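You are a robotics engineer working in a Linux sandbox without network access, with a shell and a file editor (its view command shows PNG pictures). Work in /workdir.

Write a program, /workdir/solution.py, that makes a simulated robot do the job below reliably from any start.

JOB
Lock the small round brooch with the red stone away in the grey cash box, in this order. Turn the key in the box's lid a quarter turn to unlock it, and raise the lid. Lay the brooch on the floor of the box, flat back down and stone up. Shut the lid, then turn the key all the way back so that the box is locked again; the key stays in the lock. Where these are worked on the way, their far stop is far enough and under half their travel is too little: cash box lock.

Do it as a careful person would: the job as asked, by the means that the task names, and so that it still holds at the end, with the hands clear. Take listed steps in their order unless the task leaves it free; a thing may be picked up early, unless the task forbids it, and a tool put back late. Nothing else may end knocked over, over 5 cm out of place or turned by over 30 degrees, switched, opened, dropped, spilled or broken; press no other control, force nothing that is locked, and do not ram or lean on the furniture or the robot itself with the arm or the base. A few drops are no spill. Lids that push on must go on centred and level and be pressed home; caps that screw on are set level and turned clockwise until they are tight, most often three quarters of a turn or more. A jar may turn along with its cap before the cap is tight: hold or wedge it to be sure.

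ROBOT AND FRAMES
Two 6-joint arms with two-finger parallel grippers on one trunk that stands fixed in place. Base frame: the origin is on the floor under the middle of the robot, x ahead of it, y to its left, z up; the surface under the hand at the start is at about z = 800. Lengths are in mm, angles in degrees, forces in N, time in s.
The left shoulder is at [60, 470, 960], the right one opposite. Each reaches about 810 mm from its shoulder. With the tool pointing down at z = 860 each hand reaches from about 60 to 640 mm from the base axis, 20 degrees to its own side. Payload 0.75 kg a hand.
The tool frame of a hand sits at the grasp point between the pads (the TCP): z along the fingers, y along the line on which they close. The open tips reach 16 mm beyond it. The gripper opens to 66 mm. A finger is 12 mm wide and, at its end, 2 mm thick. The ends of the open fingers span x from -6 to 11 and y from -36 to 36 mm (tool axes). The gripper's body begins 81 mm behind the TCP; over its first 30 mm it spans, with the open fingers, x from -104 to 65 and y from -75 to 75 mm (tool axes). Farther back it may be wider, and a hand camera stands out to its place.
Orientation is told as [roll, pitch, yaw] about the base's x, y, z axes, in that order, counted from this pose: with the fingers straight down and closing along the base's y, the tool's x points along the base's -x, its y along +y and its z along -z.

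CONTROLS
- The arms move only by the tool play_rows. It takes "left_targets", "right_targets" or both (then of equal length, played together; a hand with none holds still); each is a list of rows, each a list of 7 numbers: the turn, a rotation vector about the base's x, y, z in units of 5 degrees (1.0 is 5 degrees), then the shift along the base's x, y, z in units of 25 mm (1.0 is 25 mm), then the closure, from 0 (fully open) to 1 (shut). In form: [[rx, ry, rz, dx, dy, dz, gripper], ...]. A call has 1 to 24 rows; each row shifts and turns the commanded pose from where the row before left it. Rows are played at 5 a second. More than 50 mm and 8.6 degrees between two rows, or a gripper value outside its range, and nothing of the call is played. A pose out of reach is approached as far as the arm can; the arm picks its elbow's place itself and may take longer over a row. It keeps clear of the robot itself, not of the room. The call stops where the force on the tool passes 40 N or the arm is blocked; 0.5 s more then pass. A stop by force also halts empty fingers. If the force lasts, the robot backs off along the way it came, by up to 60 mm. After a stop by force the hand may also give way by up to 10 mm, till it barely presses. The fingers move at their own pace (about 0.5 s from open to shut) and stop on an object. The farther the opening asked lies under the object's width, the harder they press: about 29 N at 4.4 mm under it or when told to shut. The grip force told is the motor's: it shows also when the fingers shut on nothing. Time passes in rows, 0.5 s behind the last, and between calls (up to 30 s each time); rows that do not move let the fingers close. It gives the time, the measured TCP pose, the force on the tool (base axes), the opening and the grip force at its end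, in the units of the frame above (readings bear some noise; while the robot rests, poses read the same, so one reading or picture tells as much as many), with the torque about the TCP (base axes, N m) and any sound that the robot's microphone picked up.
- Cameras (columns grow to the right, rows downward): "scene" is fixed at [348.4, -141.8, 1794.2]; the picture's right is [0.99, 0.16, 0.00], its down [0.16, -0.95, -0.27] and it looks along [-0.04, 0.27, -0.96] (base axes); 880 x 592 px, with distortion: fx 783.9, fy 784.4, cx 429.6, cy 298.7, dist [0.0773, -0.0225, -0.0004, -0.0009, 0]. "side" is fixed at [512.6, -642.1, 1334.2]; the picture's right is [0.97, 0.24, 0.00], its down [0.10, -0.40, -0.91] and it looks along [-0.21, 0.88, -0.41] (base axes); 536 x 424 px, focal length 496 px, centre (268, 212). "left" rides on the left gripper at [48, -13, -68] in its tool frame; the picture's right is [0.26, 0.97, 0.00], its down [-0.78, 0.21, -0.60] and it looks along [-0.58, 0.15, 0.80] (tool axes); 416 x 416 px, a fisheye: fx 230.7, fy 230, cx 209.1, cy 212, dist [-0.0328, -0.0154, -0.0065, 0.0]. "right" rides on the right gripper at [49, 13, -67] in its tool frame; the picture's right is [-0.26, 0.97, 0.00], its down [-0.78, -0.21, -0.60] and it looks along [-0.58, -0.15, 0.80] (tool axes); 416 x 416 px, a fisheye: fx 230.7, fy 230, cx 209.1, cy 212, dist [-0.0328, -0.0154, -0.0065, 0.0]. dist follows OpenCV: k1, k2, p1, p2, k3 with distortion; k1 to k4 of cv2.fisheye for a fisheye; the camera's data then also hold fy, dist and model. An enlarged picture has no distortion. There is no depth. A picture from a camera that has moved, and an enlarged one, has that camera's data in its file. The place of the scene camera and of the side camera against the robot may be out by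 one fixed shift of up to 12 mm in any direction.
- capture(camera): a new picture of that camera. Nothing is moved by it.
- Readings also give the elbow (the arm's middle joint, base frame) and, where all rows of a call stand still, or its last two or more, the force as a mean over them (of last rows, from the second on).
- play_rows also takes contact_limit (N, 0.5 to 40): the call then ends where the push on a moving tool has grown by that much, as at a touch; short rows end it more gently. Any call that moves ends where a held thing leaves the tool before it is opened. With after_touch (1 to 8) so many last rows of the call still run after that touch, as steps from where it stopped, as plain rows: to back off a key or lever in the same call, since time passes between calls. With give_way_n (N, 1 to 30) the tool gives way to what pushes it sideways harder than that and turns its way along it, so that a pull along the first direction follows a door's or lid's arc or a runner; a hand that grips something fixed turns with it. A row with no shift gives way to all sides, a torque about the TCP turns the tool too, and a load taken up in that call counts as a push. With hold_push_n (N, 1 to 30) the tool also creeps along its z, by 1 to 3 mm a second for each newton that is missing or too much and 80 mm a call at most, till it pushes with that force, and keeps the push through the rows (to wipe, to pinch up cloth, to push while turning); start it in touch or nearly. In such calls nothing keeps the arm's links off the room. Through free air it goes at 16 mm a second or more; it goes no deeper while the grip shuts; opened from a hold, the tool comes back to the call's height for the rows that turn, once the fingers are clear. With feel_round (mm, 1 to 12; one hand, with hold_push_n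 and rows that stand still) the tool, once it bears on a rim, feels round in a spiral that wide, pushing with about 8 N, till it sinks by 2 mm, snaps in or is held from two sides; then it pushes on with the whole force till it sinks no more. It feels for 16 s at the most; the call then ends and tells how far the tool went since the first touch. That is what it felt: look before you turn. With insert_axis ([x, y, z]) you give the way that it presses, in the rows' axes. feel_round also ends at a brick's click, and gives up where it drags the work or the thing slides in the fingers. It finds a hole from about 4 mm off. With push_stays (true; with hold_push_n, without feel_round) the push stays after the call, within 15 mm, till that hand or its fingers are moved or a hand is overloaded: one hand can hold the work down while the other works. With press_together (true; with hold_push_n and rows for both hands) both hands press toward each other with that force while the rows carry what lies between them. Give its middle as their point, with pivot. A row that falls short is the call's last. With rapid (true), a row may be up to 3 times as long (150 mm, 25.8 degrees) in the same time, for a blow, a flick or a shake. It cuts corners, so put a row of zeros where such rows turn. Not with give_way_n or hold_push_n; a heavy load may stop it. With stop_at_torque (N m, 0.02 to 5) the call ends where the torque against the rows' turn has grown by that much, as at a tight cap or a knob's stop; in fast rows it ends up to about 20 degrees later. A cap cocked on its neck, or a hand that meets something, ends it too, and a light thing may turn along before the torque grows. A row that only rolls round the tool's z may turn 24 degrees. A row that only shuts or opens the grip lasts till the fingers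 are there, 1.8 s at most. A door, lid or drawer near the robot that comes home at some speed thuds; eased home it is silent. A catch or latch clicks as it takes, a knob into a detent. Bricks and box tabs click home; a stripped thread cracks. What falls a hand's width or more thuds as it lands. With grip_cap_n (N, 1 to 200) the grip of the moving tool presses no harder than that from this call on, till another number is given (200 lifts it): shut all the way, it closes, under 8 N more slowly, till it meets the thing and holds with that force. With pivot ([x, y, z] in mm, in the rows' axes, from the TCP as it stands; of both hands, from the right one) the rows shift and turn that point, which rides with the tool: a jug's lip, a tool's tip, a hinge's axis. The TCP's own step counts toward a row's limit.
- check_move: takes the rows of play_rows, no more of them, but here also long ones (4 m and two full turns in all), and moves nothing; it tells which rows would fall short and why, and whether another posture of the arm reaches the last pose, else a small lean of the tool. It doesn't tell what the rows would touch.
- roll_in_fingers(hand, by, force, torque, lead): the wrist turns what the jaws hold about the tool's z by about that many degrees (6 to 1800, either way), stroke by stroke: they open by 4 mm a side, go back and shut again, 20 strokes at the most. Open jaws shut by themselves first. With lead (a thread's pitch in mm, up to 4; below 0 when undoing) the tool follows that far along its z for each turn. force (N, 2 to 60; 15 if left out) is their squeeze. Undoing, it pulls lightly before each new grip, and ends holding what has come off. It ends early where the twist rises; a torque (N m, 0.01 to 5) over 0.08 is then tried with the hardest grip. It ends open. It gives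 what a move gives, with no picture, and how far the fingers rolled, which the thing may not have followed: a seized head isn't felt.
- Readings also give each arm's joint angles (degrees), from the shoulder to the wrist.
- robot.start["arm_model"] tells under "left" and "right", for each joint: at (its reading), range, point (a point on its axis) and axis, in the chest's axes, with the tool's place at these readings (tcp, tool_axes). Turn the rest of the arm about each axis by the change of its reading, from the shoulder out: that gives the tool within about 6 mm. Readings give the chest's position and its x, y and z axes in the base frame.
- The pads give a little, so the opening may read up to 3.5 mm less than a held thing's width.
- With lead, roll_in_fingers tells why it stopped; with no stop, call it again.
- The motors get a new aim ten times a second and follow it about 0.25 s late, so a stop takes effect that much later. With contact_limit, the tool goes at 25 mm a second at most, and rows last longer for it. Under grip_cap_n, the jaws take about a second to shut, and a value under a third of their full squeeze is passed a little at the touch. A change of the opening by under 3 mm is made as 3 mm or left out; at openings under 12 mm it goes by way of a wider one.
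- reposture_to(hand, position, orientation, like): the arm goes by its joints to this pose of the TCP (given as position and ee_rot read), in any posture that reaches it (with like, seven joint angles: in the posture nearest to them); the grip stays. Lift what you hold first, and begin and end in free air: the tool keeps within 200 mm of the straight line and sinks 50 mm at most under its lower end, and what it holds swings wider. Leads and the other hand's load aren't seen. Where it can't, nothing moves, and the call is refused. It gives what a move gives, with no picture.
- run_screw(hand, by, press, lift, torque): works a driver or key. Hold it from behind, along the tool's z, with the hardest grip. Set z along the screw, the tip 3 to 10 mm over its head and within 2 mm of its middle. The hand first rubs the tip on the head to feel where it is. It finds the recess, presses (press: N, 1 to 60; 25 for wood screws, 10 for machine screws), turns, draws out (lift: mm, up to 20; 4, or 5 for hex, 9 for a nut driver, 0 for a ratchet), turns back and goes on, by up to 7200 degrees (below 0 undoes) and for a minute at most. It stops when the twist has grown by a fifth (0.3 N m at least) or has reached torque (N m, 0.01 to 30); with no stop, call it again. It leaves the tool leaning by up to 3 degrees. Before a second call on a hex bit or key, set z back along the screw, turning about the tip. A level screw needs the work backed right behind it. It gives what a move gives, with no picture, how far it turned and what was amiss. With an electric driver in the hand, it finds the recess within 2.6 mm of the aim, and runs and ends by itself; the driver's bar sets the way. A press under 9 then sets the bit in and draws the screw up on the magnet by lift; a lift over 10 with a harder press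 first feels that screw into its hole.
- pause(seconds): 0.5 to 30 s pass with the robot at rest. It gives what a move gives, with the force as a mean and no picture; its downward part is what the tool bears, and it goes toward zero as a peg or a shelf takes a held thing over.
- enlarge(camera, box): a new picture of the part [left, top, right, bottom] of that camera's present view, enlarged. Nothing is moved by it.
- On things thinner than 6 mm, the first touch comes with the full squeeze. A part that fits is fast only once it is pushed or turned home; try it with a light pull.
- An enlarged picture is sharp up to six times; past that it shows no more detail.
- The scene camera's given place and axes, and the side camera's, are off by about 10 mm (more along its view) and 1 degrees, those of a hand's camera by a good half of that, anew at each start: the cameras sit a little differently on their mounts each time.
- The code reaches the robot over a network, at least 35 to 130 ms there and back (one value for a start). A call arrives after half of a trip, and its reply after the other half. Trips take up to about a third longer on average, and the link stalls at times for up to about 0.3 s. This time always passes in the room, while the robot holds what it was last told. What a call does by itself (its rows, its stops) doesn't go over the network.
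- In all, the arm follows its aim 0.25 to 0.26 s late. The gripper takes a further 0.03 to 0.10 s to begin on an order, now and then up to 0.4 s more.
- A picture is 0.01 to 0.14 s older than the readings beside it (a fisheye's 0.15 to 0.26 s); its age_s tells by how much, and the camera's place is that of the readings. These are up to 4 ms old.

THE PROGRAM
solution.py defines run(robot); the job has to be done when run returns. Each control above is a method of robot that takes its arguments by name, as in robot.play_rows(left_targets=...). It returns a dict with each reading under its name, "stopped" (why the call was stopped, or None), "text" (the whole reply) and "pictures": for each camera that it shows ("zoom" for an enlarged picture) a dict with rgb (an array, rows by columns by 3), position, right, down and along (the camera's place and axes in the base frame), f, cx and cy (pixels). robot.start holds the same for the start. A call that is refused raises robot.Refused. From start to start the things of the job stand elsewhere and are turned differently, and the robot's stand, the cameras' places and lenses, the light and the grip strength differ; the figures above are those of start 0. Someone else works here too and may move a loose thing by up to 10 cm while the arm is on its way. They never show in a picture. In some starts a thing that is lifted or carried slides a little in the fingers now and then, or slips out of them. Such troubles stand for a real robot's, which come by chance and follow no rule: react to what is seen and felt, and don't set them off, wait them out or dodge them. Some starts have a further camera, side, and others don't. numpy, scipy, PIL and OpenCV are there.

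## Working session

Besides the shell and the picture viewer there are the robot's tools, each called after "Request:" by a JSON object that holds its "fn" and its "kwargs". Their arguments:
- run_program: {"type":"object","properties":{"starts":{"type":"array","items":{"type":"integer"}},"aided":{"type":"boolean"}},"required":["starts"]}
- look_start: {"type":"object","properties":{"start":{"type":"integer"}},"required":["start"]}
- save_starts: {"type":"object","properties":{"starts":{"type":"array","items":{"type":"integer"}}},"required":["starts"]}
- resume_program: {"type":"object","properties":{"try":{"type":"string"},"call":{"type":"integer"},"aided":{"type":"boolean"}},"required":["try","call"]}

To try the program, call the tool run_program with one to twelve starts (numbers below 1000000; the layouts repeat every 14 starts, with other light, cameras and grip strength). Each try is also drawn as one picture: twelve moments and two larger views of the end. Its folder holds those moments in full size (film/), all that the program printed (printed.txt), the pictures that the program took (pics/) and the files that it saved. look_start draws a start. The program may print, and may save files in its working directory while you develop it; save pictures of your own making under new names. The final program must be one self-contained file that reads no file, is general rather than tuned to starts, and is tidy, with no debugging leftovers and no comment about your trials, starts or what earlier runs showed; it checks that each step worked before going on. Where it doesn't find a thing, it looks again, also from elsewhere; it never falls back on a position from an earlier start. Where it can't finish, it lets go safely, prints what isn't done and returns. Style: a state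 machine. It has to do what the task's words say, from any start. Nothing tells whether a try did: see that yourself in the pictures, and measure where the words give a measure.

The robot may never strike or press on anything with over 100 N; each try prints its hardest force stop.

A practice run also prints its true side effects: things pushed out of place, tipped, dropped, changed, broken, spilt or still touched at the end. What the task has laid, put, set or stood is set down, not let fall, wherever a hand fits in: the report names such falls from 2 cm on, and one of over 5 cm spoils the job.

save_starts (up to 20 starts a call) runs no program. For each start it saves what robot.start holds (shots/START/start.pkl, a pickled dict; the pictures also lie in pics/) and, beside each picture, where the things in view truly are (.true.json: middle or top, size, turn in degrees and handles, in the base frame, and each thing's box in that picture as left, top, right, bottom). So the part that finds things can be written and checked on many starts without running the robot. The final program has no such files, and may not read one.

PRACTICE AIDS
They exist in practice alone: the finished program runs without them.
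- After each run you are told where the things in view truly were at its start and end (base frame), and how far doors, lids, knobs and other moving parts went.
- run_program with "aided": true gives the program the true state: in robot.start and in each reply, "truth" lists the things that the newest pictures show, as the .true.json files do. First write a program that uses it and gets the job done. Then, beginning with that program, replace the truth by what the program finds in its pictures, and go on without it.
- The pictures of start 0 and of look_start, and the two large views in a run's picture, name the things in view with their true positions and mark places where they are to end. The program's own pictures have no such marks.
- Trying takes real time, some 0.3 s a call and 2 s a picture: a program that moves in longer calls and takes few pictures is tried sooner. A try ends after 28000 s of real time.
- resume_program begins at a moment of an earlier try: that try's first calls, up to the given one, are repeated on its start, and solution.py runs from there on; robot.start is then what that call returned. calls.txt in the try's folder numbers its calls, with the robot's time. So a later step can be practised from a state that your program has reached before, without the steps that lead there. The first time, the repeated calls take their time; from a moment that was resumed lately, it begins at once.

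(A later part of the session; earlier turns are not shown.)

```bash
cd /workdir && cat runs/017*/dbg.txt | sed 's/  */ /g; s/\.0\b//g'
```

```text
== locate 
== survey 1.7
 look001 ok 269 0.96 at -61.5 37.1 195.5 innov 14.1 14.7 3.4 -0.6 0.1 1 lid -0 key -0.5 | lock 0 lid -0 box [546, 20] -90
 read_key -2
== unlock 9.5
 look002 ok 160 0.89 at -63.3 5.8 146.8 innov -0.6 -0.1 -0.7 0.3 -0 0.1 lid 0 key -1.8 | lock 0 lid -0 box [546, 20] -90
 look003 ok 139 0.87 at -56.8 1.9 118.4 innov 0 -0.1 -0.2 0.2 -0 -0 lid 0 key 0.6 | lock 0 lid -0 box [546, 20] -90
 opening 9.4 -> 13.9 sq 0.1 tips -53.3 -4.6 98.5 lean 15 q 46 51 39 0 75 135
 roll 32 bow 0.4 -0.6 7.3 open 8.2 sq 2.3 | lock 23.4 lid -0 box [546, 20] -90
 roll 32 bow 0.6 -0.3 7.4 open 10 sq 0.1 | lock 63 lid -0 box [546, 20] -90
 roll 32 bow 0.7 0.1 7.3 open 10.3 sq 1.9 | lock 78.3 lid -0 box [546, 20] -90
 roll 4 bow 0.1 -0.9 5.7 open 10 sq 0.1 | lock 90 lid -0 box [546, 20] -90
 roll 4 bow 0.2 -1 6.4 open 10.2 sq 0.2 | lock 90 lid -0 box [546, 20] -90
 roll 4 bow 0.1 -0.5 6.5 open 10.3 sq 0.7 | lock 90 lid -0 box [546, 20] -90
 roll 4 bow -0.5 0.2 4.2 open 8.7 sq 26.1 | lock 90 lid -0 box [546, 20] -90
 opening 50 -> 50.5 sq 0.2 tips -57 -0.5 93.4 lean 15 q 46 51 40 0 75 24
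 look004 ok 279 0.90 at -61.8 7.9 142.5 innov 0.1 0 0 -0.3 -0.2 -0.1 lid 0 key 90.2 | lock 90 lid -0 box [546, 20] -90
 read_key 91
== raise_lid 33.2
 look005 ok 273 0.85 at -135.1 19.9 112.8 innov -2.4 2 -0.9 0 0.6 -0.2 lid -0 key 92.8 | lock 90 lid -0 box [546, 20] -90
 look006 ok 248 0.87 at -114.7 21 77.9 innov -0.9 0.2 -0.4 -0 -0 0.4 lid -0 key 91? | lock 90 lid -0 box [546, 20] -90
 look007 ok 308 0.86 at -63.3 19 163.7 innov 1.6 -1.4 -1.6 0.1 -0.3 -0.2 lid 26.5 key 92.6? | lock 90 lid 26.8 box [546, 20] -90
 look008 ok 233 0.85 at -22.6 22.7 184.6 innov -1.2 0.5 0.3 -0.2 0.4 0.1 lid 40.7 key 93.3 | lock 90 lid 40.6 box [547, 20] -90
 look009 ok 121 0.83 at 130.5 113.6 202.5 innov 0.7 0.7 0.5 -0.3 0 0.1 lid 100.1 key 91? | lock 90 lid 100 box [547, 21] -90
 opening 60 -> 59.5 sq 0.1 tips 137.7 102.2 193.5 lean 68 q 19 47 51 64 43 -79
 look010 ok 182 0.93 at 103.1 161.4 226.4 innov 0.3 1.3 0.2 -0.2 0.2 -0.2 lid 100.1 key 91? | lock 90 lid 100 box [547, 21] -90
== pick_brooch 70.4
 look011 ok 300 0.83 at -122.5 17.9 151.5 innov -1.8 -1.8 2 0.1 0.2 0 lid 100 key 91? | lock 90 lid 100 box [547, 21] -90
 brooch None true -216 -83 6
 look012 ok 277 0.81 at -40.4 38 148.6 innov 1 -0.2 -0.8 -0 -0.1 0.2 lid 100 key 91? | lock 90 lid 100 box [547, 21] -90
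 brooch None true -216 -83 6
 look013 ok 259 0.81 at -172.6 122.5 155 innov -2.7 0.3 -0.2 -0.2 0.1 0.2 lid 100 key 91? | lock 90 lid 100 box [547, 21] -90
 brooch None true -216 -83 6
 look014 ok 186 0.81 at -191.6 -30 152.1 innov -0.9 -1 2.1 0.5 0.1 0.2 lid 100 key 91? | lock 90 lid 100 box [547, 21] -90
 brooch [-218.2 -86.3 0. ] true -216 -83 6
 look015 ok 127 0.85 at -218.1 -85.6 37.8 innov 1.1 -0.6 -0.6 0.3 -0.4 -0.4 lid 100 key 91? | lock 90 lid 100 box [547, 21] -90
 brooch [-217.9 -83.2 0. ] true -216 -83 6
 opening 0 -> 42.9 sq 17 tips -217.6 -82 4.9 lean 12 q 66 54 49 -10 69 53
== lay_brooch 101.9
 look016 ok 124 0.85 at -8.9 35.7 87.6 innov -0.5 -1.2 0.9 -0.1 0.6 0.6 lid 100 key 91? | lock 90 lid 100 box [547, 21] -90
 opening 56 -> 55.6 sq 0 tips 0.7 24.4 10.5 lean 20 q 39 59 42 6 61 -23
 look017 ok 144 0.84 at -6.8 29.2 105.9 innov 0.8 -0.6 0.7 0.2 0.2 0.1 lid 100 key 91? | lock 90 lid 100 box [547, 21] -90
 brooch [-0.2 22.1 4. ] true 2 24 10
== shut_lid 113.6
 look018 ok 179 0.93 at 106.4 163.4 215.1 innov 1.6 2.4 -2.1 -0.3 -0.1 -0.6 lid 100 key 91? | lock 90 lid 100 box [547, 21] -90
 opening 42 -> 41.9 sq 0.1 tips 137.7 99.2 196.8 lean 68 q 19 47 50 64 43 -79
 look019 ok 246 0.72 at -35.9 18.9 166.2 innov 1.4 -0.3 -0 0.2 0.1 0.4 lid 33.3 key 90.3? | lock 90 lid 33 box [547, 20] -90
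 look020 ok 311 0.85 at -59.5 19.3 170.3 innov 0.3 0 -0.8 0 -0.2 -0 lid 28.9 key 92.8? | lock 90 lid 28.9 box [547, 20] -90
 look021 ok 288 0.90 at -132.5 18.5 122.8 innov -1.6 0.3 0.9 -0.1 -0.3 -0.2 lid -0 key 92.7 | lock 90 lid -0 box [547, 20] -90
== lock 150
 look022 ok 278 0.89 at -62.5 9.2 144.7 innov 0.4 -0.3 -0.8 0.2 0.1 0.1 lid 0 key 90.3 | lock 90 lid -0 box [547, 20] -90
 look023 ok 258 0.87 at -54.2 0.7 116.2 innov 0.2 -0.2 -0.3 -0 -0.1 -0 lid -0 key 90 | lock 90 lid -0 box [547, 20] -90
 opening 9.6 -> 18.1 sq 0.1 tips -55.9 -2.3 95.4 lean 16 q 46 51 40 0 74 44
 roll -32 bow 1.1 0 5.4 open 7.8 sq 2.9 | lock 62.3 lid -0 box [548, 19] -90
 roll -32 bow 1.1 0.1 5.3 open 10 sq 1.9 | lock 42.3 lid -0 box [548, 19] -90
 roll -32 bow 0 -0.2 5.1 open 9.8 sq 1.7 | lock 13 lid -0 box [548, 19] -90
 roll -4 bow -0 -0.3 5 open 9.9 sq 1.9 | lock 10.5 lid -0 box [548, 19] -90
 roll -4 bow -0.1 -0.4 5 open 9.9 sq 1.8 | lock 7.4 lid -0 box [548, 19] -90
 roll -4 bow -0 -0.4 5 open 9.9 sq 1.6 | lock 3.9 lid -0 box [548, 19] -90
 roll -4 bow -1.4 -0.6 7.1 open 10 sq 1.6 | lock -0 lid 0.2 box [548, 19] -90
 roll -4 bow -2.1 -1.1 6.4 open 9.2 sq 29.4 | lock -0 lid -0 box [548, 19] -90
 opening 50 -> 50.2 sq 0 tips -51.1 -6.3 97 lean 16 q 46 51 40 0 74 158
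 look024 ok 162 0.89 at -64.1 11 144.1 innov -1.1 1.4 -0.1 0.2 -0.1 -0.1 lid 0 key -1.5 | lock -0 lid -0 box [548, 19] -90
 read_key -4
== finish 173.7
== locate 
== survey 2.4
 look001 ok 326 0.96 at -83.1 -23.6 192.5 innov -5.5 -5 -0.8 -2.3 0.7 1.2 lid 0 key 1.6 | lock 0 lid -0 box [500, -140] -90
 read_key 3
== unlock 7.7
 look002 ok 151 0.92 at -54.3 -1 147 innov 0 -0.3 -0.2 -0.5 -0.2 -0.3 lid 0 key 0.9 | lock 0 lid -0 box [500, -140] -90
 look003 ok 119 0.82 at -53.7 0.2 114.9 innov 0.3 -0.2 -0.6 -0 -0 0 lid 0 key 1.9? | lock 0 lid -0 box [500, -140] -90
 opening 7 -> 17 sq 0.2 tips -55.4 -4 94.7 lean 0 q 40 32 72 2 74 -46
 roll 30 bow -0 0.5 4.6 open 6.8 sq 1.3 | lock 20.5 lid -0 box [500, -140] -90
 roll 30 bow 0 0.8 4.4 open 6.8 sq 2.2 | lock 50.7 lid -0 box [500, -140] -90
 roll 30 bow 0.3 0.9 4.2 open 6.8 sq 2.1 | lock 81.2 lid -0 box [500, -140] -90
 roll 4 bow 0.2 0.9 4 open 6.8 sq 1.7 | lock 85 lid -0 box [500, -140] -90
 roll 4 bow 0.2 1 4 open 6.8 sq 1.9 | lock 88.9 lid -0 box [500, -140] -90
 roll 4 bow 0.4 1 4 open 7.3 sq 2.9 | lock 90 lid -0 box [500, -140] -90
 roll 4 bow 0.5 1.1 4 open 8.1 sq 6 | lock 90 lid -0 box [500, -140] -90
 opening 50 -> 50 sq 0 tips -58.3 0.2 94 lean 1 q 40 32 72 2 74 61
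 look004 ok 250 0.93 at -54 1.8 148.9 innov 0.1 1 -0.3 0.1 -0.3 0.1 lid 0 key 90.6 | lock 90 lid -0 box [500, -140] -90
 read_key 85
== raise_lid 31.4
 look005 ok 279 0.89 at -134.3 -22.2 115.7 innov -1 -1.4 1 -0.4 0.8 -0.1 lid -0 key 87.9 | lock 90 lid -0 box [500, -140] -90
 look006 ok 265 0.94 at -113.8 -22.1 77.2 innov -0.5 0.1 -0.4 0.1 -0.2 -0.3 lid -0 key 85? | lock 90 lid -0 box [500, -140] -90
 look007 ok 302 0.84 at -62.9 -18.9 168.3 innov 1.4 0.3 -2.1 -0.3 0.1 0.2 lid 27.7 key 87? | lock 90 lid 27.9 box [500, -140] -90
 look008 ok 140 0.86 at -21.9 -20.3 187.5 innov 0 0.5 -0.7 0.4 0.2 0.2 lid 41.4 key 87.5 | lock 90 lid 41.4 box [500, -140] -90
 look009 ok 121 0.86 at 132.1 -112.1 203.5 innov 0.6 -0.5 0.3 0.7 -0.5 0.2 lid 100.7 key 85? | lock 90 lid 100 box [500, -141] -90
 opening 60 -> 59.9 sq 0.1 tips 139 -99.8 196 lean 68 q 6 29 83 81 47 -103
 look010 ok 171 0.91 at 103 -160.1 230.5 innov -0.7 -1.1 0.9 -0.3 0.4 0.1 lid 100.6 key 85? | lock 90 lid 100 box [500, -141] -90
== pick_brooch 69.5
 look011 ok 311 0.85 at -121.3 -18.8 152.9 innov -1.5 1.6 2.1 0.1 0.4 0 lid 100 key 85? | lock 90 lid 100 box [500, -141] -90
 brooch None true -163 -107 6
 look012 ok 262 0.76 at -40.2 -39.5 148 innov 0.2 -0.2 -1.2 -0.3 -0.3 -0.3 lid 100 key 85? | lock 90 lid 100 box [500, -141] -90
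 brooch None true -163 -107 6
 look013 ok 267 0.89 at -171.9 -121.7 149.9 innov -1.5 0.1 0.6 0.3 0.3 -0.1 lid 100 key 85? | lock 90 lid 100 box [500, -141] -90
 brooch [-165.2 -107.5 0. ] true -163 -107 6
 look014 ok 151 0.83 at -167.9 -108.9 39.1 innov 1 0.7 0.1 -0.1 0.3 -0.2 lid 100 key 85? | lock 90 lid 100 box [500, -141] -90
 brooch [-164. -106.8 0. ] true -163 -107 6
 opening 0 -> 43.2 sq 19.4 tips -164.6 -103.3 5.1 lean 13 q 43 11 129 -12 27 39
== lay_brooch 96.2
 look015 ok 100 0.83 at -10.2 -30.3 88.9 innov 0.4 0 0.1 -0.3 -0.3 0.1 lid 100 key 85? | lock 90 lid 100 box [500, -141] -90
 opening 56 -> 56.4 sq 0.1 tips 1.2 -21.5 8 lean 12 q 33 37 81 8 48 -28
 look016 ok 113 0.79 at -9.4 -29.2 100.3 innov -1.3 -1.6 1.6 -0.1 0.2 -0.2 lid 100 key 85? | lock 90 lid 100 box [500, -141] -90
 brooch [ -0.9 -24.2 4. ] true 1 -22 10
== shut_lid 106.9
 look017 ok 169 0.94 at 102.8 -160.8 222.8 innov -0.5 0.4 -0.9 0.4 -0.3 0.5 lid 100 key 85? | lock 90 lid 100 box [500, -141] -90
 opening 42 -> 42.4 sq 0 tips 141.2 -102 198.3 lean 68 q 7 29 83 82 46 -103
 look018 ok 255 0.78 at -36.9 -21.3 158.4 innov 2 -0.2 -0.1 -0.2 0.1 -0.2 lid 31.1 key 87.1 | lock 90 lid 30.9 box [500, -140] -90
 look019 ok 316 0.87 at -62.9 -20.5 170.5 innov 0.5 0.1 -1.6 0.1 0.2 -0.1 lid 28.1 key 86.1 | lock 90 lid 28.2 box [500, -140] -90
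 look020 ok 293 0.93 at -133.7 -18.2 121.6 innov -1.7 0.5 1.9 -0.1 0.1 0.1 lid 0 key 88.2 | lock 90 lid -0 box [500, -140] -90
== lock 144.3
 look021 ok 257 0.97 at -53.8 -3 145 innov 0.2 -0.3 0.2 -0.3 -0.6 -0.1 lid 0 key 89.2 | lock 90 lid -0 box [500, -140] -90
 look022 ok 225 0.92 at -54.9 -0.7 113.3 innov 0.2 0.1 -0.1 0.1 -0 -0.1 lid 0 key 89.3 | lock 90 lid -0 box [500, -140] -90
 opening 7 -> 16.2 sq 0.1 tips -58.8 -0.7 94.7 lean 0 q 40 32 72 2 74 36
 roll -30 bow -1.1 -0.9 5.1 open 6.5 sq 2.1 | lock 68.4 lid -0 box [500, -140] -90
 roll -30 bow -1 -0.9 5.1 open 6.5 sq 2 | lock 38.6 lid -0 box [500, -140] -90
 roll -30 bow -1.2 -1.1 5.7 open 6.5 sq 1.7 | lock 8.8 lid -0 box [500, -140] -90
 roll -4 bow -1.2 -0.9 5.7 open 6.5 sq 2.3 | lock 4.9 lid -0 box [500, -140] -90
 roll -4 bow -1 -1 5.5 open 6.5 sq 1.7 | lock 0.6 lid -0 box [500, -140] -90
 roll -4 bow -0.8 -1.1 5.5 open 7 sq 3.6 | lock -0 lid -0 box [500, -140] -90
 roll -4 bow -0.6 -1.2 5.5 open 7.8 sq 6.3 | lock -0 lid -0 box [500, -140] -90
 opening 50 -> 50 sq 0.1 tips -54.8 -4.3 95.5 lean 1 q 40 32 72 1 74 -69
 look023 ok 159 0.91 at -55.3 0.4 143.9 innov -0.4 0.5 -0.6 -0 0.1 0 lid 0 key -0.6 | lock -0 lid -0 box [500, -140] -90
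 read_key -7
== finish 163.9
```

```bash
cd /workdir; ls . src dev runs | head -100; wc -l src/*.py; cat src/00_head.py src/10_arm.py
```

```text
.:
dev
pics
runs
shots
solution.py
src
start0

dev:
D.pkl
base.py
e1.py
e10.py
e11.py
e12.py
e2.py
e3.py
e4.py
e5.py
e6.py
e7.py
e8.py
e9.py
log.py
m.png
mk.sh
mkd.sh
mont.py
off.py
pre.py
scenes_a.png
scenes_b.png
scenes_c.png
t1.py
t2.py
t3.py
t4.py
t5.py
t6.py
t7.py
t8.py
t9.py
truths.py
wrap.py

runs:
002_start0
003_start0
004_start0
005_start0
006_start0
007_start0
008_start0
009_start0
010_start1
010_start10
011_start11
011_start2
011_start4
011_start6
012_start10
012_start4
013_start10
014_start10
015_start10
015_start4
016_start10
017_start10
017_start4

src:
00_head.py
10_arm.py
20_camera.py
22_edges.py
24_fingers.py
26_box.py
28_scene.py
30_hand.py
40_paths.py
50_job.py
   75 src/00_head.py
  132 src/10_arm.py
   51 src/20_camera.py
   83 src/22_edges.py
   48 src/24_fingers.py
  115 src/26_box.py
   89 src/28_scene.py
  119 src/30_hand.py
  110 src/40_paths.py
  256 src/50_job.py
 1078 total
"""Lock the brooch away in the cash box: unlock, raise the lid, lay the brooch in, shut, lock.

Lengths are in mm and angles in degrees. A pose is a 4x4 matrix. The box frame has its
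origin on the table under the middle of the box, x toward the hinge and z up.
"""
from collections import namedtuple

import cv2
import numpy as np
from scipy.spatial.transform import Rotation


# ---------------------------------------------------------------- geometry

def vec(*values):
    return np.array(values, float)


def unit(v):
    return v / np.linalg.norm(v, axis=-1, keepdims=True)


def turn(rotation_vector):
    return cv2.Rodrigues(np.radians(np.asarray(rotation_vector, float)))[0]


def rotvec(matrix):
    return Rotation.from_matrix(matrix).as_rotvec(degrees=True)


def pose(position=(0, 0, 0), axes=np.eye(3)):
    result = np.eye(4)
    result[:3, :3], result[:3, 3] = axes, position
    return result


def inverse(frame):
    return pose(-frame[:3, :3].T @ frame[:3, 3], frame[:3, :3].T)


def apply(frame, points):
    return np.asarray(points, float) @ frame[:3, :3].T + frame[:3, 3]


def shifted(frame, shift):
    return pose(frame[:3, 3] + shift, frame[:3, :3])


def difference(to, start):
    """The shift and the turn (six numbers, outer axes) that lead from one pose to another."""
    return np.r_[to[:3, 3] - start[:3, 3], rotvec(to[:3, :3] @ start[:3, :3].T)]


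def nudged(frame, change):
    return pose(frame[:3, 3] + change[:3], turn(change[3:6]) @ frame[:3, :3])


def between(start, to, mm, degrees):
    """Evenly spaced poses after `start` up to `to`, at most so far apart."""
    change = difference(to, start)
    count = int(max(np.linalg.norm(change[:3]) / mm, np.linalg.norm(change[3:]) / degrees)) + 1
    return [nudged(start, change * (i + 1) / count) for i in range(count)]


FINGERS_DOWN = np.diag([-1.0, 1.0, -1.0])


def aim(heading, dip, spin=0.0):
    """Tool axes with the fingers pointing along `heading`, `dip` below the level."""
    return turn([0, 0, heading]) @ turn([0, dip - 90, 0]) @ FINGERS_DOWN @ turn([0, 0, spin])


class Setback(Exception):
    """A step did not work out."""


# ---------------------------------------------------------------- arms

FULL_OPENING = 66.0
TIP = 16.0                  # the fingertips lie this far beyond the TCP
STRAIGHTEST_ELBOW = 29.5    # the controller does not stretch the arm further
EASY_ELBOW = 38.0           # from here on, friction no longer reads as a large force
LEAD_UP = vec(0.15, -0.3, -0.1, 0.2, 0.3, 0.3)          # first guesses of how far the command must lead
LEAD_DOWN = vec(-0.2, -2.4, -1.0, -0.2, -0.2, -0.3)     # a joint whose angle grows, and one whose angle falls


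class Chain:
    """Kinematics of one arm, from the model that the robot supplies."""

    def __init__(self, model, chest):
        self.used = [i for i, (low, high) in enumerate(model["range"]) if high > low]
        self.at = np.array(model["at"])[self.used]
        self.range = np.array(model["range"])[self.used]
        self.points = apply(chest, model["point"])[self.used]
        self.axes = unit(np.array(model["axis"])[self.used]) @ chest[:3, :3].T
        self.tool = chest @ pose(model["tcp"], turn(rotvec(np.array(model["tool_axes"]).T)))
        self.shoulder = self.points[1]

    def forward(self, joints):
        """The tool's pose and its Jacobian (per degree)."""
        frame, points, axes = np.eye(4), [], []
        for point, axis, angle in zip(self.points, self.axes, joints - self.at):
            rotation = turn(axis * angle)
            points.append(apply(frame, point))
            axes.append(frame[:3, :3] @ axis)
            frame = frame @ pose(point - rotation @ point, rotation)
        tool = frame @ self.tool
        return tool, np.hstack([np.radians(np.cross(axes, tool[:3, 3] - points)), axes]).T

    def solve(self, target, joints):
        """The joint angles nearest to `joints` that give the pose, or come closest to it."""
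        weight = vec(1, 1, 1, 3, 3, 3)
        low, high = self.range.T.copy()
        low[2] = STRAIGHTEST_ELBOW - 10
        for _ in range(40):
            tool, jacobian = self.forward(joints)
            jacobian = jacobian * weight[:, None]
            step = np.linalg.solve(jacobian.T @ jacobian + 0.01 * np.eye(6),
                                   jacobian.T @ (difference(target, tool) * weight))
            size = np.abs(step).max()
            joints = np.clip(joints + step * 20 / max(size, 20), low, high)
            if size < 0.01:
                break
        return joints


class Arm:
    """One arm, moved by its joint readings.

    Friction lets each joint stop short of its command, so the command leads each joint
    in the way that it is going, by the lag last seen in that direction.
    """

    def __init__(self, robot, side):
        self.robot, self.side = robot, side
        self.sign = 1.0 if side == "left" else -1.0
        chest = pose(robot.start["chest position"], np.array(robot.start["chest axes"]).T)
        self.chain = Chain(robot.start["arm_model"][side], chest)
        self.lead_up, self.lead_down, self.way = LEAD_UP, LEAD_DOWN, np.zeros(6)
        self.note(robot.start)
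        self.asked_opening = self.opening
        self.command, self.command_joints = self.read, self.joints

    def note(self, reply):
        self.reply = reply
        angles = Rotation.from_euler("xyz", reply[self.side + "_ee_rot"], degrees=True)
        self.read = pose(reply[self.side + "_position"], angles.as_matrix() @ FINGERS_DOWN)
        self.joints = self.chain.solve(self.read, np.array(reply[self.side + "_joint angles"])[self.chain.used])
        self.opening = reply[self.side + "_opening"]
        self.squeeze = reply[self.side + "_grasp_force"]
        self.force = np.array(reply[self.side + "_wrist_force"])
        self.torque = np.array(reply[self.side + "_wrist_torque"])

    def reposture(self, joints):
        """Go to a posture through free air. This also makes the commanded pose known."""
        target = self.chain.forward(joints)[0]
        angles = Rotation.from_matrix(target[:3, :3] @ FINGERS_DOWN).as_euler("xyz", degrees=True)
        seven = np.zeros(7)
        seven[self.chain.used] = joints
        self.note(self.robot.reposture_to(hand=self.side, position=target[:3, 3].tolist(),
                                          orientation=angles.tolist(), like=seven.tolist()))
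        self.command, self.command_joints = (self.read, self.joints) if self.reply["stopped"] else (target, joints)

    def play(self, commands, openings=None, **options):
        """Send joint commands as rows. Returns why the robot stopped early, or None."""
        if openings is None:
            openings = [self.asked_opening] * len(commands)
        rows = []
        for joints, opening in zip(commands, openings):
            joints = np.clip(joints, self.chain.range[:, 0] + 3, self.chain.range[:, 1] - 3)
            joints[2] = max(joints[2], STRAIGHTEST_ELBOW)
            for command in between(self.command, self.chain.forward(joints)[0], 45, 8):
                change = difference(command, self.command)
                rows.append([*(change[3:] / 5).tolist(), *(change[:3] / 25).tolist(),
                             float(np.clip(1 - opening / FULL_OPENING, 0, 1))])
                self.command = command
            self.command_joints, self.asked_opening = joints, opening
        for first in range(0, len(rows), 24):
            self.note(self.robot.play_rows(**{self.side + "_targets": rows[first:first + 24]}, **options))
            if self.reply["stopped"]:
                self.command, self.command_joints = self.read, self.joints
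                return self.reply["stopped"]
        return None

    def follow(self, postures, openings=None, **options):
        """Go through closely spaced postures, one a row."""
        anchor, lead = self.joints, self.command_joints - self.joints
        self.way = np.zeros(6)
        commands = []
        for joints in postures:
            moving = np.abs(joints - anchor) > 0.05
            self.way = np.where(moving, np.sign(joints - anchor), self.way)
            anchor = np.where(moving, joints, anchor)
            commands.append(joints + np.select([self.way > 0, self.way < 0], [self.lead_up, self.lead_down], lead))
        return self.play(commands, openings, **options)

    def learn_lag(self):
        """After a move through free air: remember how far each joint stayed behind."""
        lead, room = self.command_joints - self.joints, 0.3 * (LEAD_UP - LEAD_DOWN) + 0.4
        self.lead_up = np.where(self.way > 0, np.clip(lead, LEAD_UP - room, LEAD_UP + room), self.lead_up)
        self.lead_down = np.where(self.way < 0, np.clip(lead, LEAD_DOWN - room, LEAD_DOWN + room), self.lead_down)

    def set_opening(self, opening, rows=2, **options):
        """Work the fingers on the spot, with the lead eased off so that the joints don't creep on."""
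        lead = self.command_joints - self.joints
        middle, room = (LEAD_UP + LEAD_DOWN) / 2, (LEAD_UP - LEAD_DOWN) * vec(0.25, 0.25, 1, 0.25, 1, 1)
        return self.play([self.joints + np.clip(lead, middle - room, middle + room)] * rows, [opening] * rows, **options)
```

```bash
cd /workdir; cat src/20_camera.py src/22_edges.py src/24_fingers.py src/26_box.py
```

```text
# ---------------------------------------------------------------- pictures

class Picture:
    """A camera's picture with its lens. `frame` is the camera's pose as the robot tells it."""

    def __init__(self, data):
        self.rgb = np.asarray(data["rgb"], np.float32)
        self.frame = pose(data["position"], turn(rotvec(np.array([data["right"], data["down"], data["along"]]).T)))
        self.focal = vec(data["f"], data.get("fy", data["f"]))
        self.centre = vec(data["cx"], data["cy"]) - 0.5
        self.fisheye = data.get("model") == "fisheye"
        self.dist = np.array(data.get("dist", np.zeros(5)), float)
        self.size = vec(*self.rgb.shape[1::-1])
        logs = np.log(cv2.GaussianBlur(self.rgb, (0, 0), 0.8) + 8)
        self.light = logs.mean(axis=2)
        self.warmth = logs[..., 0] - logs[..., 2]
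        self.redness = logs[..., 0] - logs[..., 1]

    def project(self, points):
        """Pixels of points given in the camera's axes; NaN where the lens can't show them."""
        points = np.asarray(points, float)
        across = np.maximum(np.linalg.norm(points[..., :2], axis=-1), 1e-9)
        angle = np.arctan2(across, points[..., 2])
        k = self.dist
        if self.fisheye:
            radius = angle * np.polyval([k[3], k[2], k[1], k[0], 1], angle ** 2)
        else:
            radius = np.tan(angle) * np.polyval([k[4], k[1], k[0], 1], np.tan(angle) ** 2)
        radius = np.where(angle < (1.2 if self.fisheye else 1.0), radius, np.nan)
        return self.centre + self.focal * points[..., :2] * (radius / across)[..., None]

    def rays(self, pixels):
        """Unit directions of pixels in the camera's axes."""
        flat = ((np.asarray(pixels, float) - self.centre) / self.focal).reshape(-1, 1, 2)
        undistort = cv2.fisheye.undistortPoints if self.fisheye else cv2.undistortPoints
        flat = undistort(flat, np.eye(3), self.dist).reshape(np.shape(pixels))
        return unit(np.concatenate([flat, np.ones_like(flat[..., :1])], axis=-1))

    def shows(self, pixels, margin=2):
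        inside = ((pixels >= margin) & (pixels <= self.size - 1 - margin)).all(axis=-1)
        if self.fisheye:
            inside &= np.linalg.norm(pixels - self.centre, axis=-1) < 0.96 * self.focal[0] - margin
        return inside


def sample(image, pixels):
    flat = np.nan_to_num(pixels, nan=-9).astype(np.float32).reshape(-1, pixels.shape[-2], 2)
    values = cv2.remap(image, flat, None, cv2.INTER_LINEAR, borderMode=cv2.BORDER_REPLICATE)
    return values.reshape(pixels.shape[:-1] + image.shape[2:])



def strokes(start, end, spacing):
    """Short pieces (n, 2, 3) along a straight edge: a point, and one a little further on."""
    start, end = np.asarray(start, float), np.asarray(end, float)
    count = max(2, round(np.linalg.norm(end - start) / spacing))
    points = start + np.outer((np.arange(count) + 0.5) / count, end - start)
    return np.stack([points, points + 0.3 * unit(end - start)], axis=1)


def ring_strokes(frame, radius, count):
    """The same along a circle about the z of `frame`."""
    angles = np.linspace(0, 2 * np.pi, count, endpoint=False)[:, None] + [0, 0.02]
    return apply(frame, radius * np.stack([np.cos(angles), np.sin(angles), 0 * angles], axis=-1))


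def stroke_pixels(picture, pieces):
    """Where pieces of edge lie in the picture, and their normals there (to the left of their way)."""
    ends = picture.project(pieces)
    along = unit(ends[..., 1, :] - ends[..., 0, :] + 1e-9)
    return ends[..., 0, :], along[..., ::-1] * [1, -1]


def edge_strength(picture, pixels, normals, offsets, sided):
    """How sharply light and colour change across each piece, at these offsets from it.

    For a `sided` piece, only a change toward more light on the normal's side counts.
    """
    spots = pixels[:, None] + offsets[:, None] * normals[:, None]
    along = normals[:, None, ::-1] * [1, -1]
    before, after = (sum(sample(picture.rgb, spots + side * normals[:, None] + slide * along)
                         for slide in (-1.5, 0, 1.5)) / 3 for side in (-1.2, 1.2))
    mean, change = (before + after) / 2, after - before
    level = mean.mean(axis=2) + 15
    light = change.mean(axis=2) / level
    colour = (change - light[..., None] * mean) @ vec(2, 0, -2) / level
    return np.where(sided[:, None], np.maximum(light, 0), np.hypot(light, colour))


def match_edges(picture, pixels, normals, reach, sided):
    """For each piece, the offset of the likeliest edge within `reach` pixels, and its strength."""
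    offsets = np.arange(-reach - 1, reach + 1.01, 0.5)
    strength = edge_strength(picture, pixels, normals, offsets, sided)
    before, middle, after = strength[:, :-2], strength[:, 1:-1], strength[:, 2:]
    peaks = np.where((middle >= before) & (middle > after), middle, 0)
    best = np.argmax(np.minimum(peaks, 0.35) * np.exp(-(offsets[1:-1] / reach) ** 2), axis=1)
    at = np.arange(len(pixels)), best
    fine = 0.25 * (after[at] - before[at]) / (2 * middle[at] - before[at] - after[at] + 1e-6)
    return offsets[1:-1][best] + np.clip(fine, -0.5, 0.5), peaks[at]


Fit = namedtuple("Fit", "state seen found certainty")


def fit_edges(picture, place, sided, state, spread, reaches, hidden=None):
    """Adjust `state` until the edge pieces `place(state)` lie on edges of the picture.

    `spread` is how far each number of the state is expected to lie from zero. The result tells
    which pieces are in view, which lie on an edge, and the picture's information matrix.
    """
    state = np.array(state, float)
    for reach in reaches:
        pixels, normals = stroke_pixels(picture, place(state))
        seen = picture.shows(pixels, 4) & np.isfinite(normals).all(axis=1)
        if hidden is not None:
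            seen &= sample(hidden, pixels) == 0
        if seen.sum() < 4:
            return Fit(state, seen, np.zeros_like(seen), np.zeros((len(state),) * 2))
        pixels, normals = pixels[seen], normals[seen]
        offsets, strength = match_edges(picture, pixels, normals, reach, sided[seen])
        slopes = np.nan_to_num([((picture.project(place(state + 0.01 * step)[seen, 0]) - pixels) * normals).sum(axis=1)
                                for step in np.eye(len(state))]).T / 0.01
        trust = np.clip((strength - 0.04) / 0.12, 0, 1)
        step = np.zeros(len(state))
        for tolerance in np.geomspace(reach, max(reach / 6, 0.7), 6):
            weights = trust / (1 + ((offsets - slopes @ step) / tolerance) ** 2) ** 2 / (1 + tolerance) ** 2
            certainty = slopes.T * weights @ slopes
            step = np.linalg.solve(certainty + np.diag(spread ** -2.0),
                                   slopes.T @ (weights * offsets) - state / spread ** 2)
        state += step
    found = seen.copy()
    found[seen] = (np.abs(offsets - slopes @ step) < 1.2) & (strength > 0.07)
    return Fit(state, seen, found, certainty)

# ---------------------------------------------------------------- the hand in its own camera

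FINGER_MIDDLE = 3.5         # the fingers sit this far along the tool's x from the wrist's roll axis
# Places on a finger: across it from its middle, outward from the gap, and the tool's z.
FINGER_OUTLINE = [((12.1, 18.2, -20), (4.75, 2.15, 16), 3.0), ((4, 0.1, 16), (-4, 0.1, 16), 1.3),
                  ((-4.75, 0.1, 16), (-18.1, 3.9, -20), 3.0), ((-18.1, 3.9, -20), (-28.1, 6.7, -48), 3.0)]
FINGER_WEDGE = [(x * side, out, z) for side in (-1, 1)
                for x, out, z in [(5, 0, 16), (5, 2.2, 16), (15, 25, -36), (24, 5.5, -36)]]
FINGER_ROOT = [(x * side, out, z) for side in (-1, 1)
               for x, out, z in [(24, 5.5, -36), (15, 28, -34), (16, 38, -42), (16, 40, -85), (34, 7, -85), (32, 7, -56)]]


def on_finger(places, side, opening):
    return (np.array(places, float) + [FINGER_MIDDLE, opening / 2, 0]) * [1, side, 1]


def finger_strokes(opening):
    """The fingers' outline, directed so that the pictured normals point outward."""
    return np.concatenate([strokes(*on_finger([start, end], side, opening)[::-side], spacing)
                           for side in (-1, 1) for start, end, spacing in FINGER_OUTLINE])


def finger_mask(picture, mount, opening):
    mask = np.zeros(picture.light.shape, np.uint8)
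    for side in (-1, 1):
        for part in (FINGER_WEDGE, FINGER_ROOT):
            corners = on_finger(part, side, opening)
            points = corners[:, None, None] + np.linspace(0, 1, 9)[:, None] * (corners - corners[:, None])[:, :, None]
            pixels = picture.project(apply(inverse(mount), points.reshape(-1, 3)))
            pixels = pixels[np.isfinite(pixels[:, 0])].round().astype(np.int32)
            if len(pixels) > 2:
                cv2.fillConvexPoly(mask, cv2.convexHull(pixels), 1)
    return cv2.dilate(mask, np.ones((7, 7), np.uint8)).astype(np.float32)


def find_mount(picture, told, opening):
    """Where the camera truly sits on the hand, from the outline of the dark fingers; or None."""
    outline = apply(inverse(told), finger_strokes(opening))
    sideways = np.arange(-13, 13.1)
    shifts = np.stack(np.meshgrid(sideways, sideways, np.arange(-28, 28.1, 2)), axis=-1).reshape(-1, 3)
    normals = stroke_pixels(picture, outline[::2])[1]
    pixels = picture.project(outline[::2, 0] - shifts[:, None])
    contrast = sample(picture.light, pixels + 2.5 * normals) - sample(picture.light, pixels - 2.5 * normals)
    state = np.r_[shifts[np.argmax(np.clip(contrast, -0.3, 0.7).mean(axis=1))], 0, 0, 0]
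    fit = fit_edges(picture, lambda s: apply(inverse(nudged(np.eye(4), s)), outline), np.zeros(len(outline), bool),
                    state, vec(5, 5, 10, 0.3, 0.3, 0.3), (6, 4, 3, 2))
    return told @ nudged(np.eye(4), fit.state) if fit.found.sum() > 0.75 * max(fit.seen.sum(), 60) else None


# ---------------------------------------------------------------- the cash box

TABLE = 800.0               # height of the table top in the base frame
BODY = vec(-85, -125, 0), vec(85, 125, 61.5)
LID = vec(-85.3, -125.5, 62.3), vec(85.5, 125.5, 83.5)
TAB = vec(-95, -35, 63.5), vec(-85, 35, 68)
LABEL = [vec(-85, 35, 20), vec(-85, -35, 20), vec(-85, -35, 40), vec(-85, 35, 40)]
HINGE = vec(87, 0, 61)
LOCK = vec(-55, 0, 85.7)
BARREL_RADIUS, COLLAR_RADIUS = 7.7, 12.0
BOW = vec(-55, 0, 106)      # middle of the key's round grip
BOW_RADIUS, BOW_THICKNESS = 11.0, 3.2
BOX_FLOOR = 4.0
LID_OPEN = 100.0
UNLOCKED = 90.0             # the key turns clockwise from 0, where its bow lies along the hinge


def lid_frame(angle):
    """Takes places on the shut lid to where they are with the lid raised by `angle`."""
    rotation = turn([0, angle, 0])
    return pose(HINGE - rotation @ HINGE, rotation)


def bow_frame(angle):
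    """The key's bow on the shut lid: x down, z through the disc."""
    return pose(BOW, turn([0, 0, -angle]) @ turn([0, 90, 0]))


def cuboid_strokes(low, high, spacing):
    corners = np.array([[(low, high)[i >> axis & 1][axis] for axis in range(3)] for i in range(8)])
    return np.concatenate([strokes(corners[i], corners[i | 1 << axis], spacing)
                           for i in range(8) for axis in range(3) if not i >> axis & 1])


BODY_EDGES = cuboid_strokes(*BODY, 6)
LID_EDGES = np.concatenate([cuboid_strokes(*LID, 5), cuboid_strokes(*TAB, 6),
                            ring_strokes(pose(LOCK), BARREL_RADIUS, 24), ring_strokes(pose(LOCK), COLLAR_RADIUS, 12)])
LABEL_EDGES = np.concatenate([strokes(LABEL[i - 1], LABEL[i], 4 if i % 2 else 1.5) for i in range(4)])


def behind(points, eye, low, high):
    """Which points a cuboid hides from the eye."""
    way = points - eye + 1e-9
    near, far = np.sort([(low + 0.3 - eye) / way, (high - 0.3 - eye) / way], axis=0)
    return np.maximum(near.max(axis=-1), 0) < np.minimum(far.min(axis=-1), 1)


def hidden_by_box(points, eye, lid):
    to_lid = inverse(lid_frame(lid))
    on_lid = apply(to_lid, points), apply(to_lid, eye)
    return behind(points, eye, *BODY) | behind(*on_lid, *LID) | behind(*on_lid, *TAB)


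def bow_outline(eye):
    """The outline of the dark bow, in its own frame, as seen from `eye` in that frame."""
    ring = ring_strokes(np.eye(4), BOW_RADIUS, 48)
    ring = ring[ring[:, 0, 0] < 0.8 * BOW_RADIUS]
    rim_shows = ((eye - ring[:, 0]) * ring[:, 0]).sum(axis=1) > 0
    ring[..., 2] = np.where(rim_shows == (eye[2] > 0), -0.5, 0.5)[:, None] * BOW_THICKNESS
    return ring[:, ::-1] if eye[2] > 0 else ring


class BoxOutline:
    """The edges of the box that show from one place."""

    def __init__(self, eye, lid, key):
        def showing(pieces, frame=np.eye(4)):
            return pieces[~hidden_by_box(apply(frame, pieces[:, 0]), eye, lid)]

        on_key = lid_frame(lid) @ bow_frame(key)
        self.body, self.label = showing(BODY_EDGES), showing(LABEL_EDGES)
        self.lid = showing(LID_EDGES if lid > 2 else LID_EDGES[LID_EDGES[:, 0, 2] > LID[0][2]], lid_frame(lid))
        if lid <= 2:
            self.body = self.body[self.body[:, 0, 2] < BODY[1][2]]
        self.bow = showing(bow_outline(apply(inverse(on_key), eye)), on_key)
        self.part = np.repeat(["body", "label", "lid", "bow"], [len(p) for p in (self.body, self.label, self.lid, self.bow)])
        self.sided = np.isin(self.part, ["label", "bow"])

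    def pieces(self, lid, key):
        raised = lid_frame(lid)
        return np.concatenate([self.body, self.label, apply(raised, self.lid), apply(raised @ bow_frame(key), self.bow)])


class Sighting:
    """The box fitted to a picture: the pose of what carries the camera, in the box frame, and the lid's and key's angles."""

    def __init__(self, picture, mount, expected, spread, start, reach, hidden):
        carrier, lid, key = expected
        state = start
        for reaches in ((reach, reach * 0.7, reach * 0.45), (5, 3, 2)):
            outline = BoxOutline((nudged(carrier, state) @ mount)[:3, 3], lid + state[6], key + state[7])

            def place(s):
                return apply(inverse(nudged(carrier, s) @ mount), outline.pieces(lid + s[6], key + s[7]))

            fit = fit_edges(picture, place, outline.sided, state, spread, reaches, hidden)
            state = fit.state
        self.pose, self.lid, self.key = nudged(carrier, state), lid + state[6], key + state[7]
        self.fit, self.outline = fit, outline
        self.share = fit.found.sum() / max(fit.seen.sum(), 1)
        self.merit = fit.found.sum() * self.share - 0.5 * np.sum((state / spread) ** 2)

    def shows(self, part, share=0.6, count=10):
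        mine = self.outline.part == part
        return self.fit.found[mine].sum() >= max(share * self.fit.seen[mine].sum(), count)


def sight_box(picture, mount, expected, spread, hidden=None, tries=12):
    """The best of several fits, begun at scattered states round the expected one."""
    starts = np.random.default_rng(0).normal(size=(tries, 8)) * spread
    starts[:2] = 0
    return max((Sighting(picture, mount, expected, spread, start, 18 if i else 7, hidden) for i, start in enumerate(starts)),
               key=lambda sighting: sighting.merit)
```

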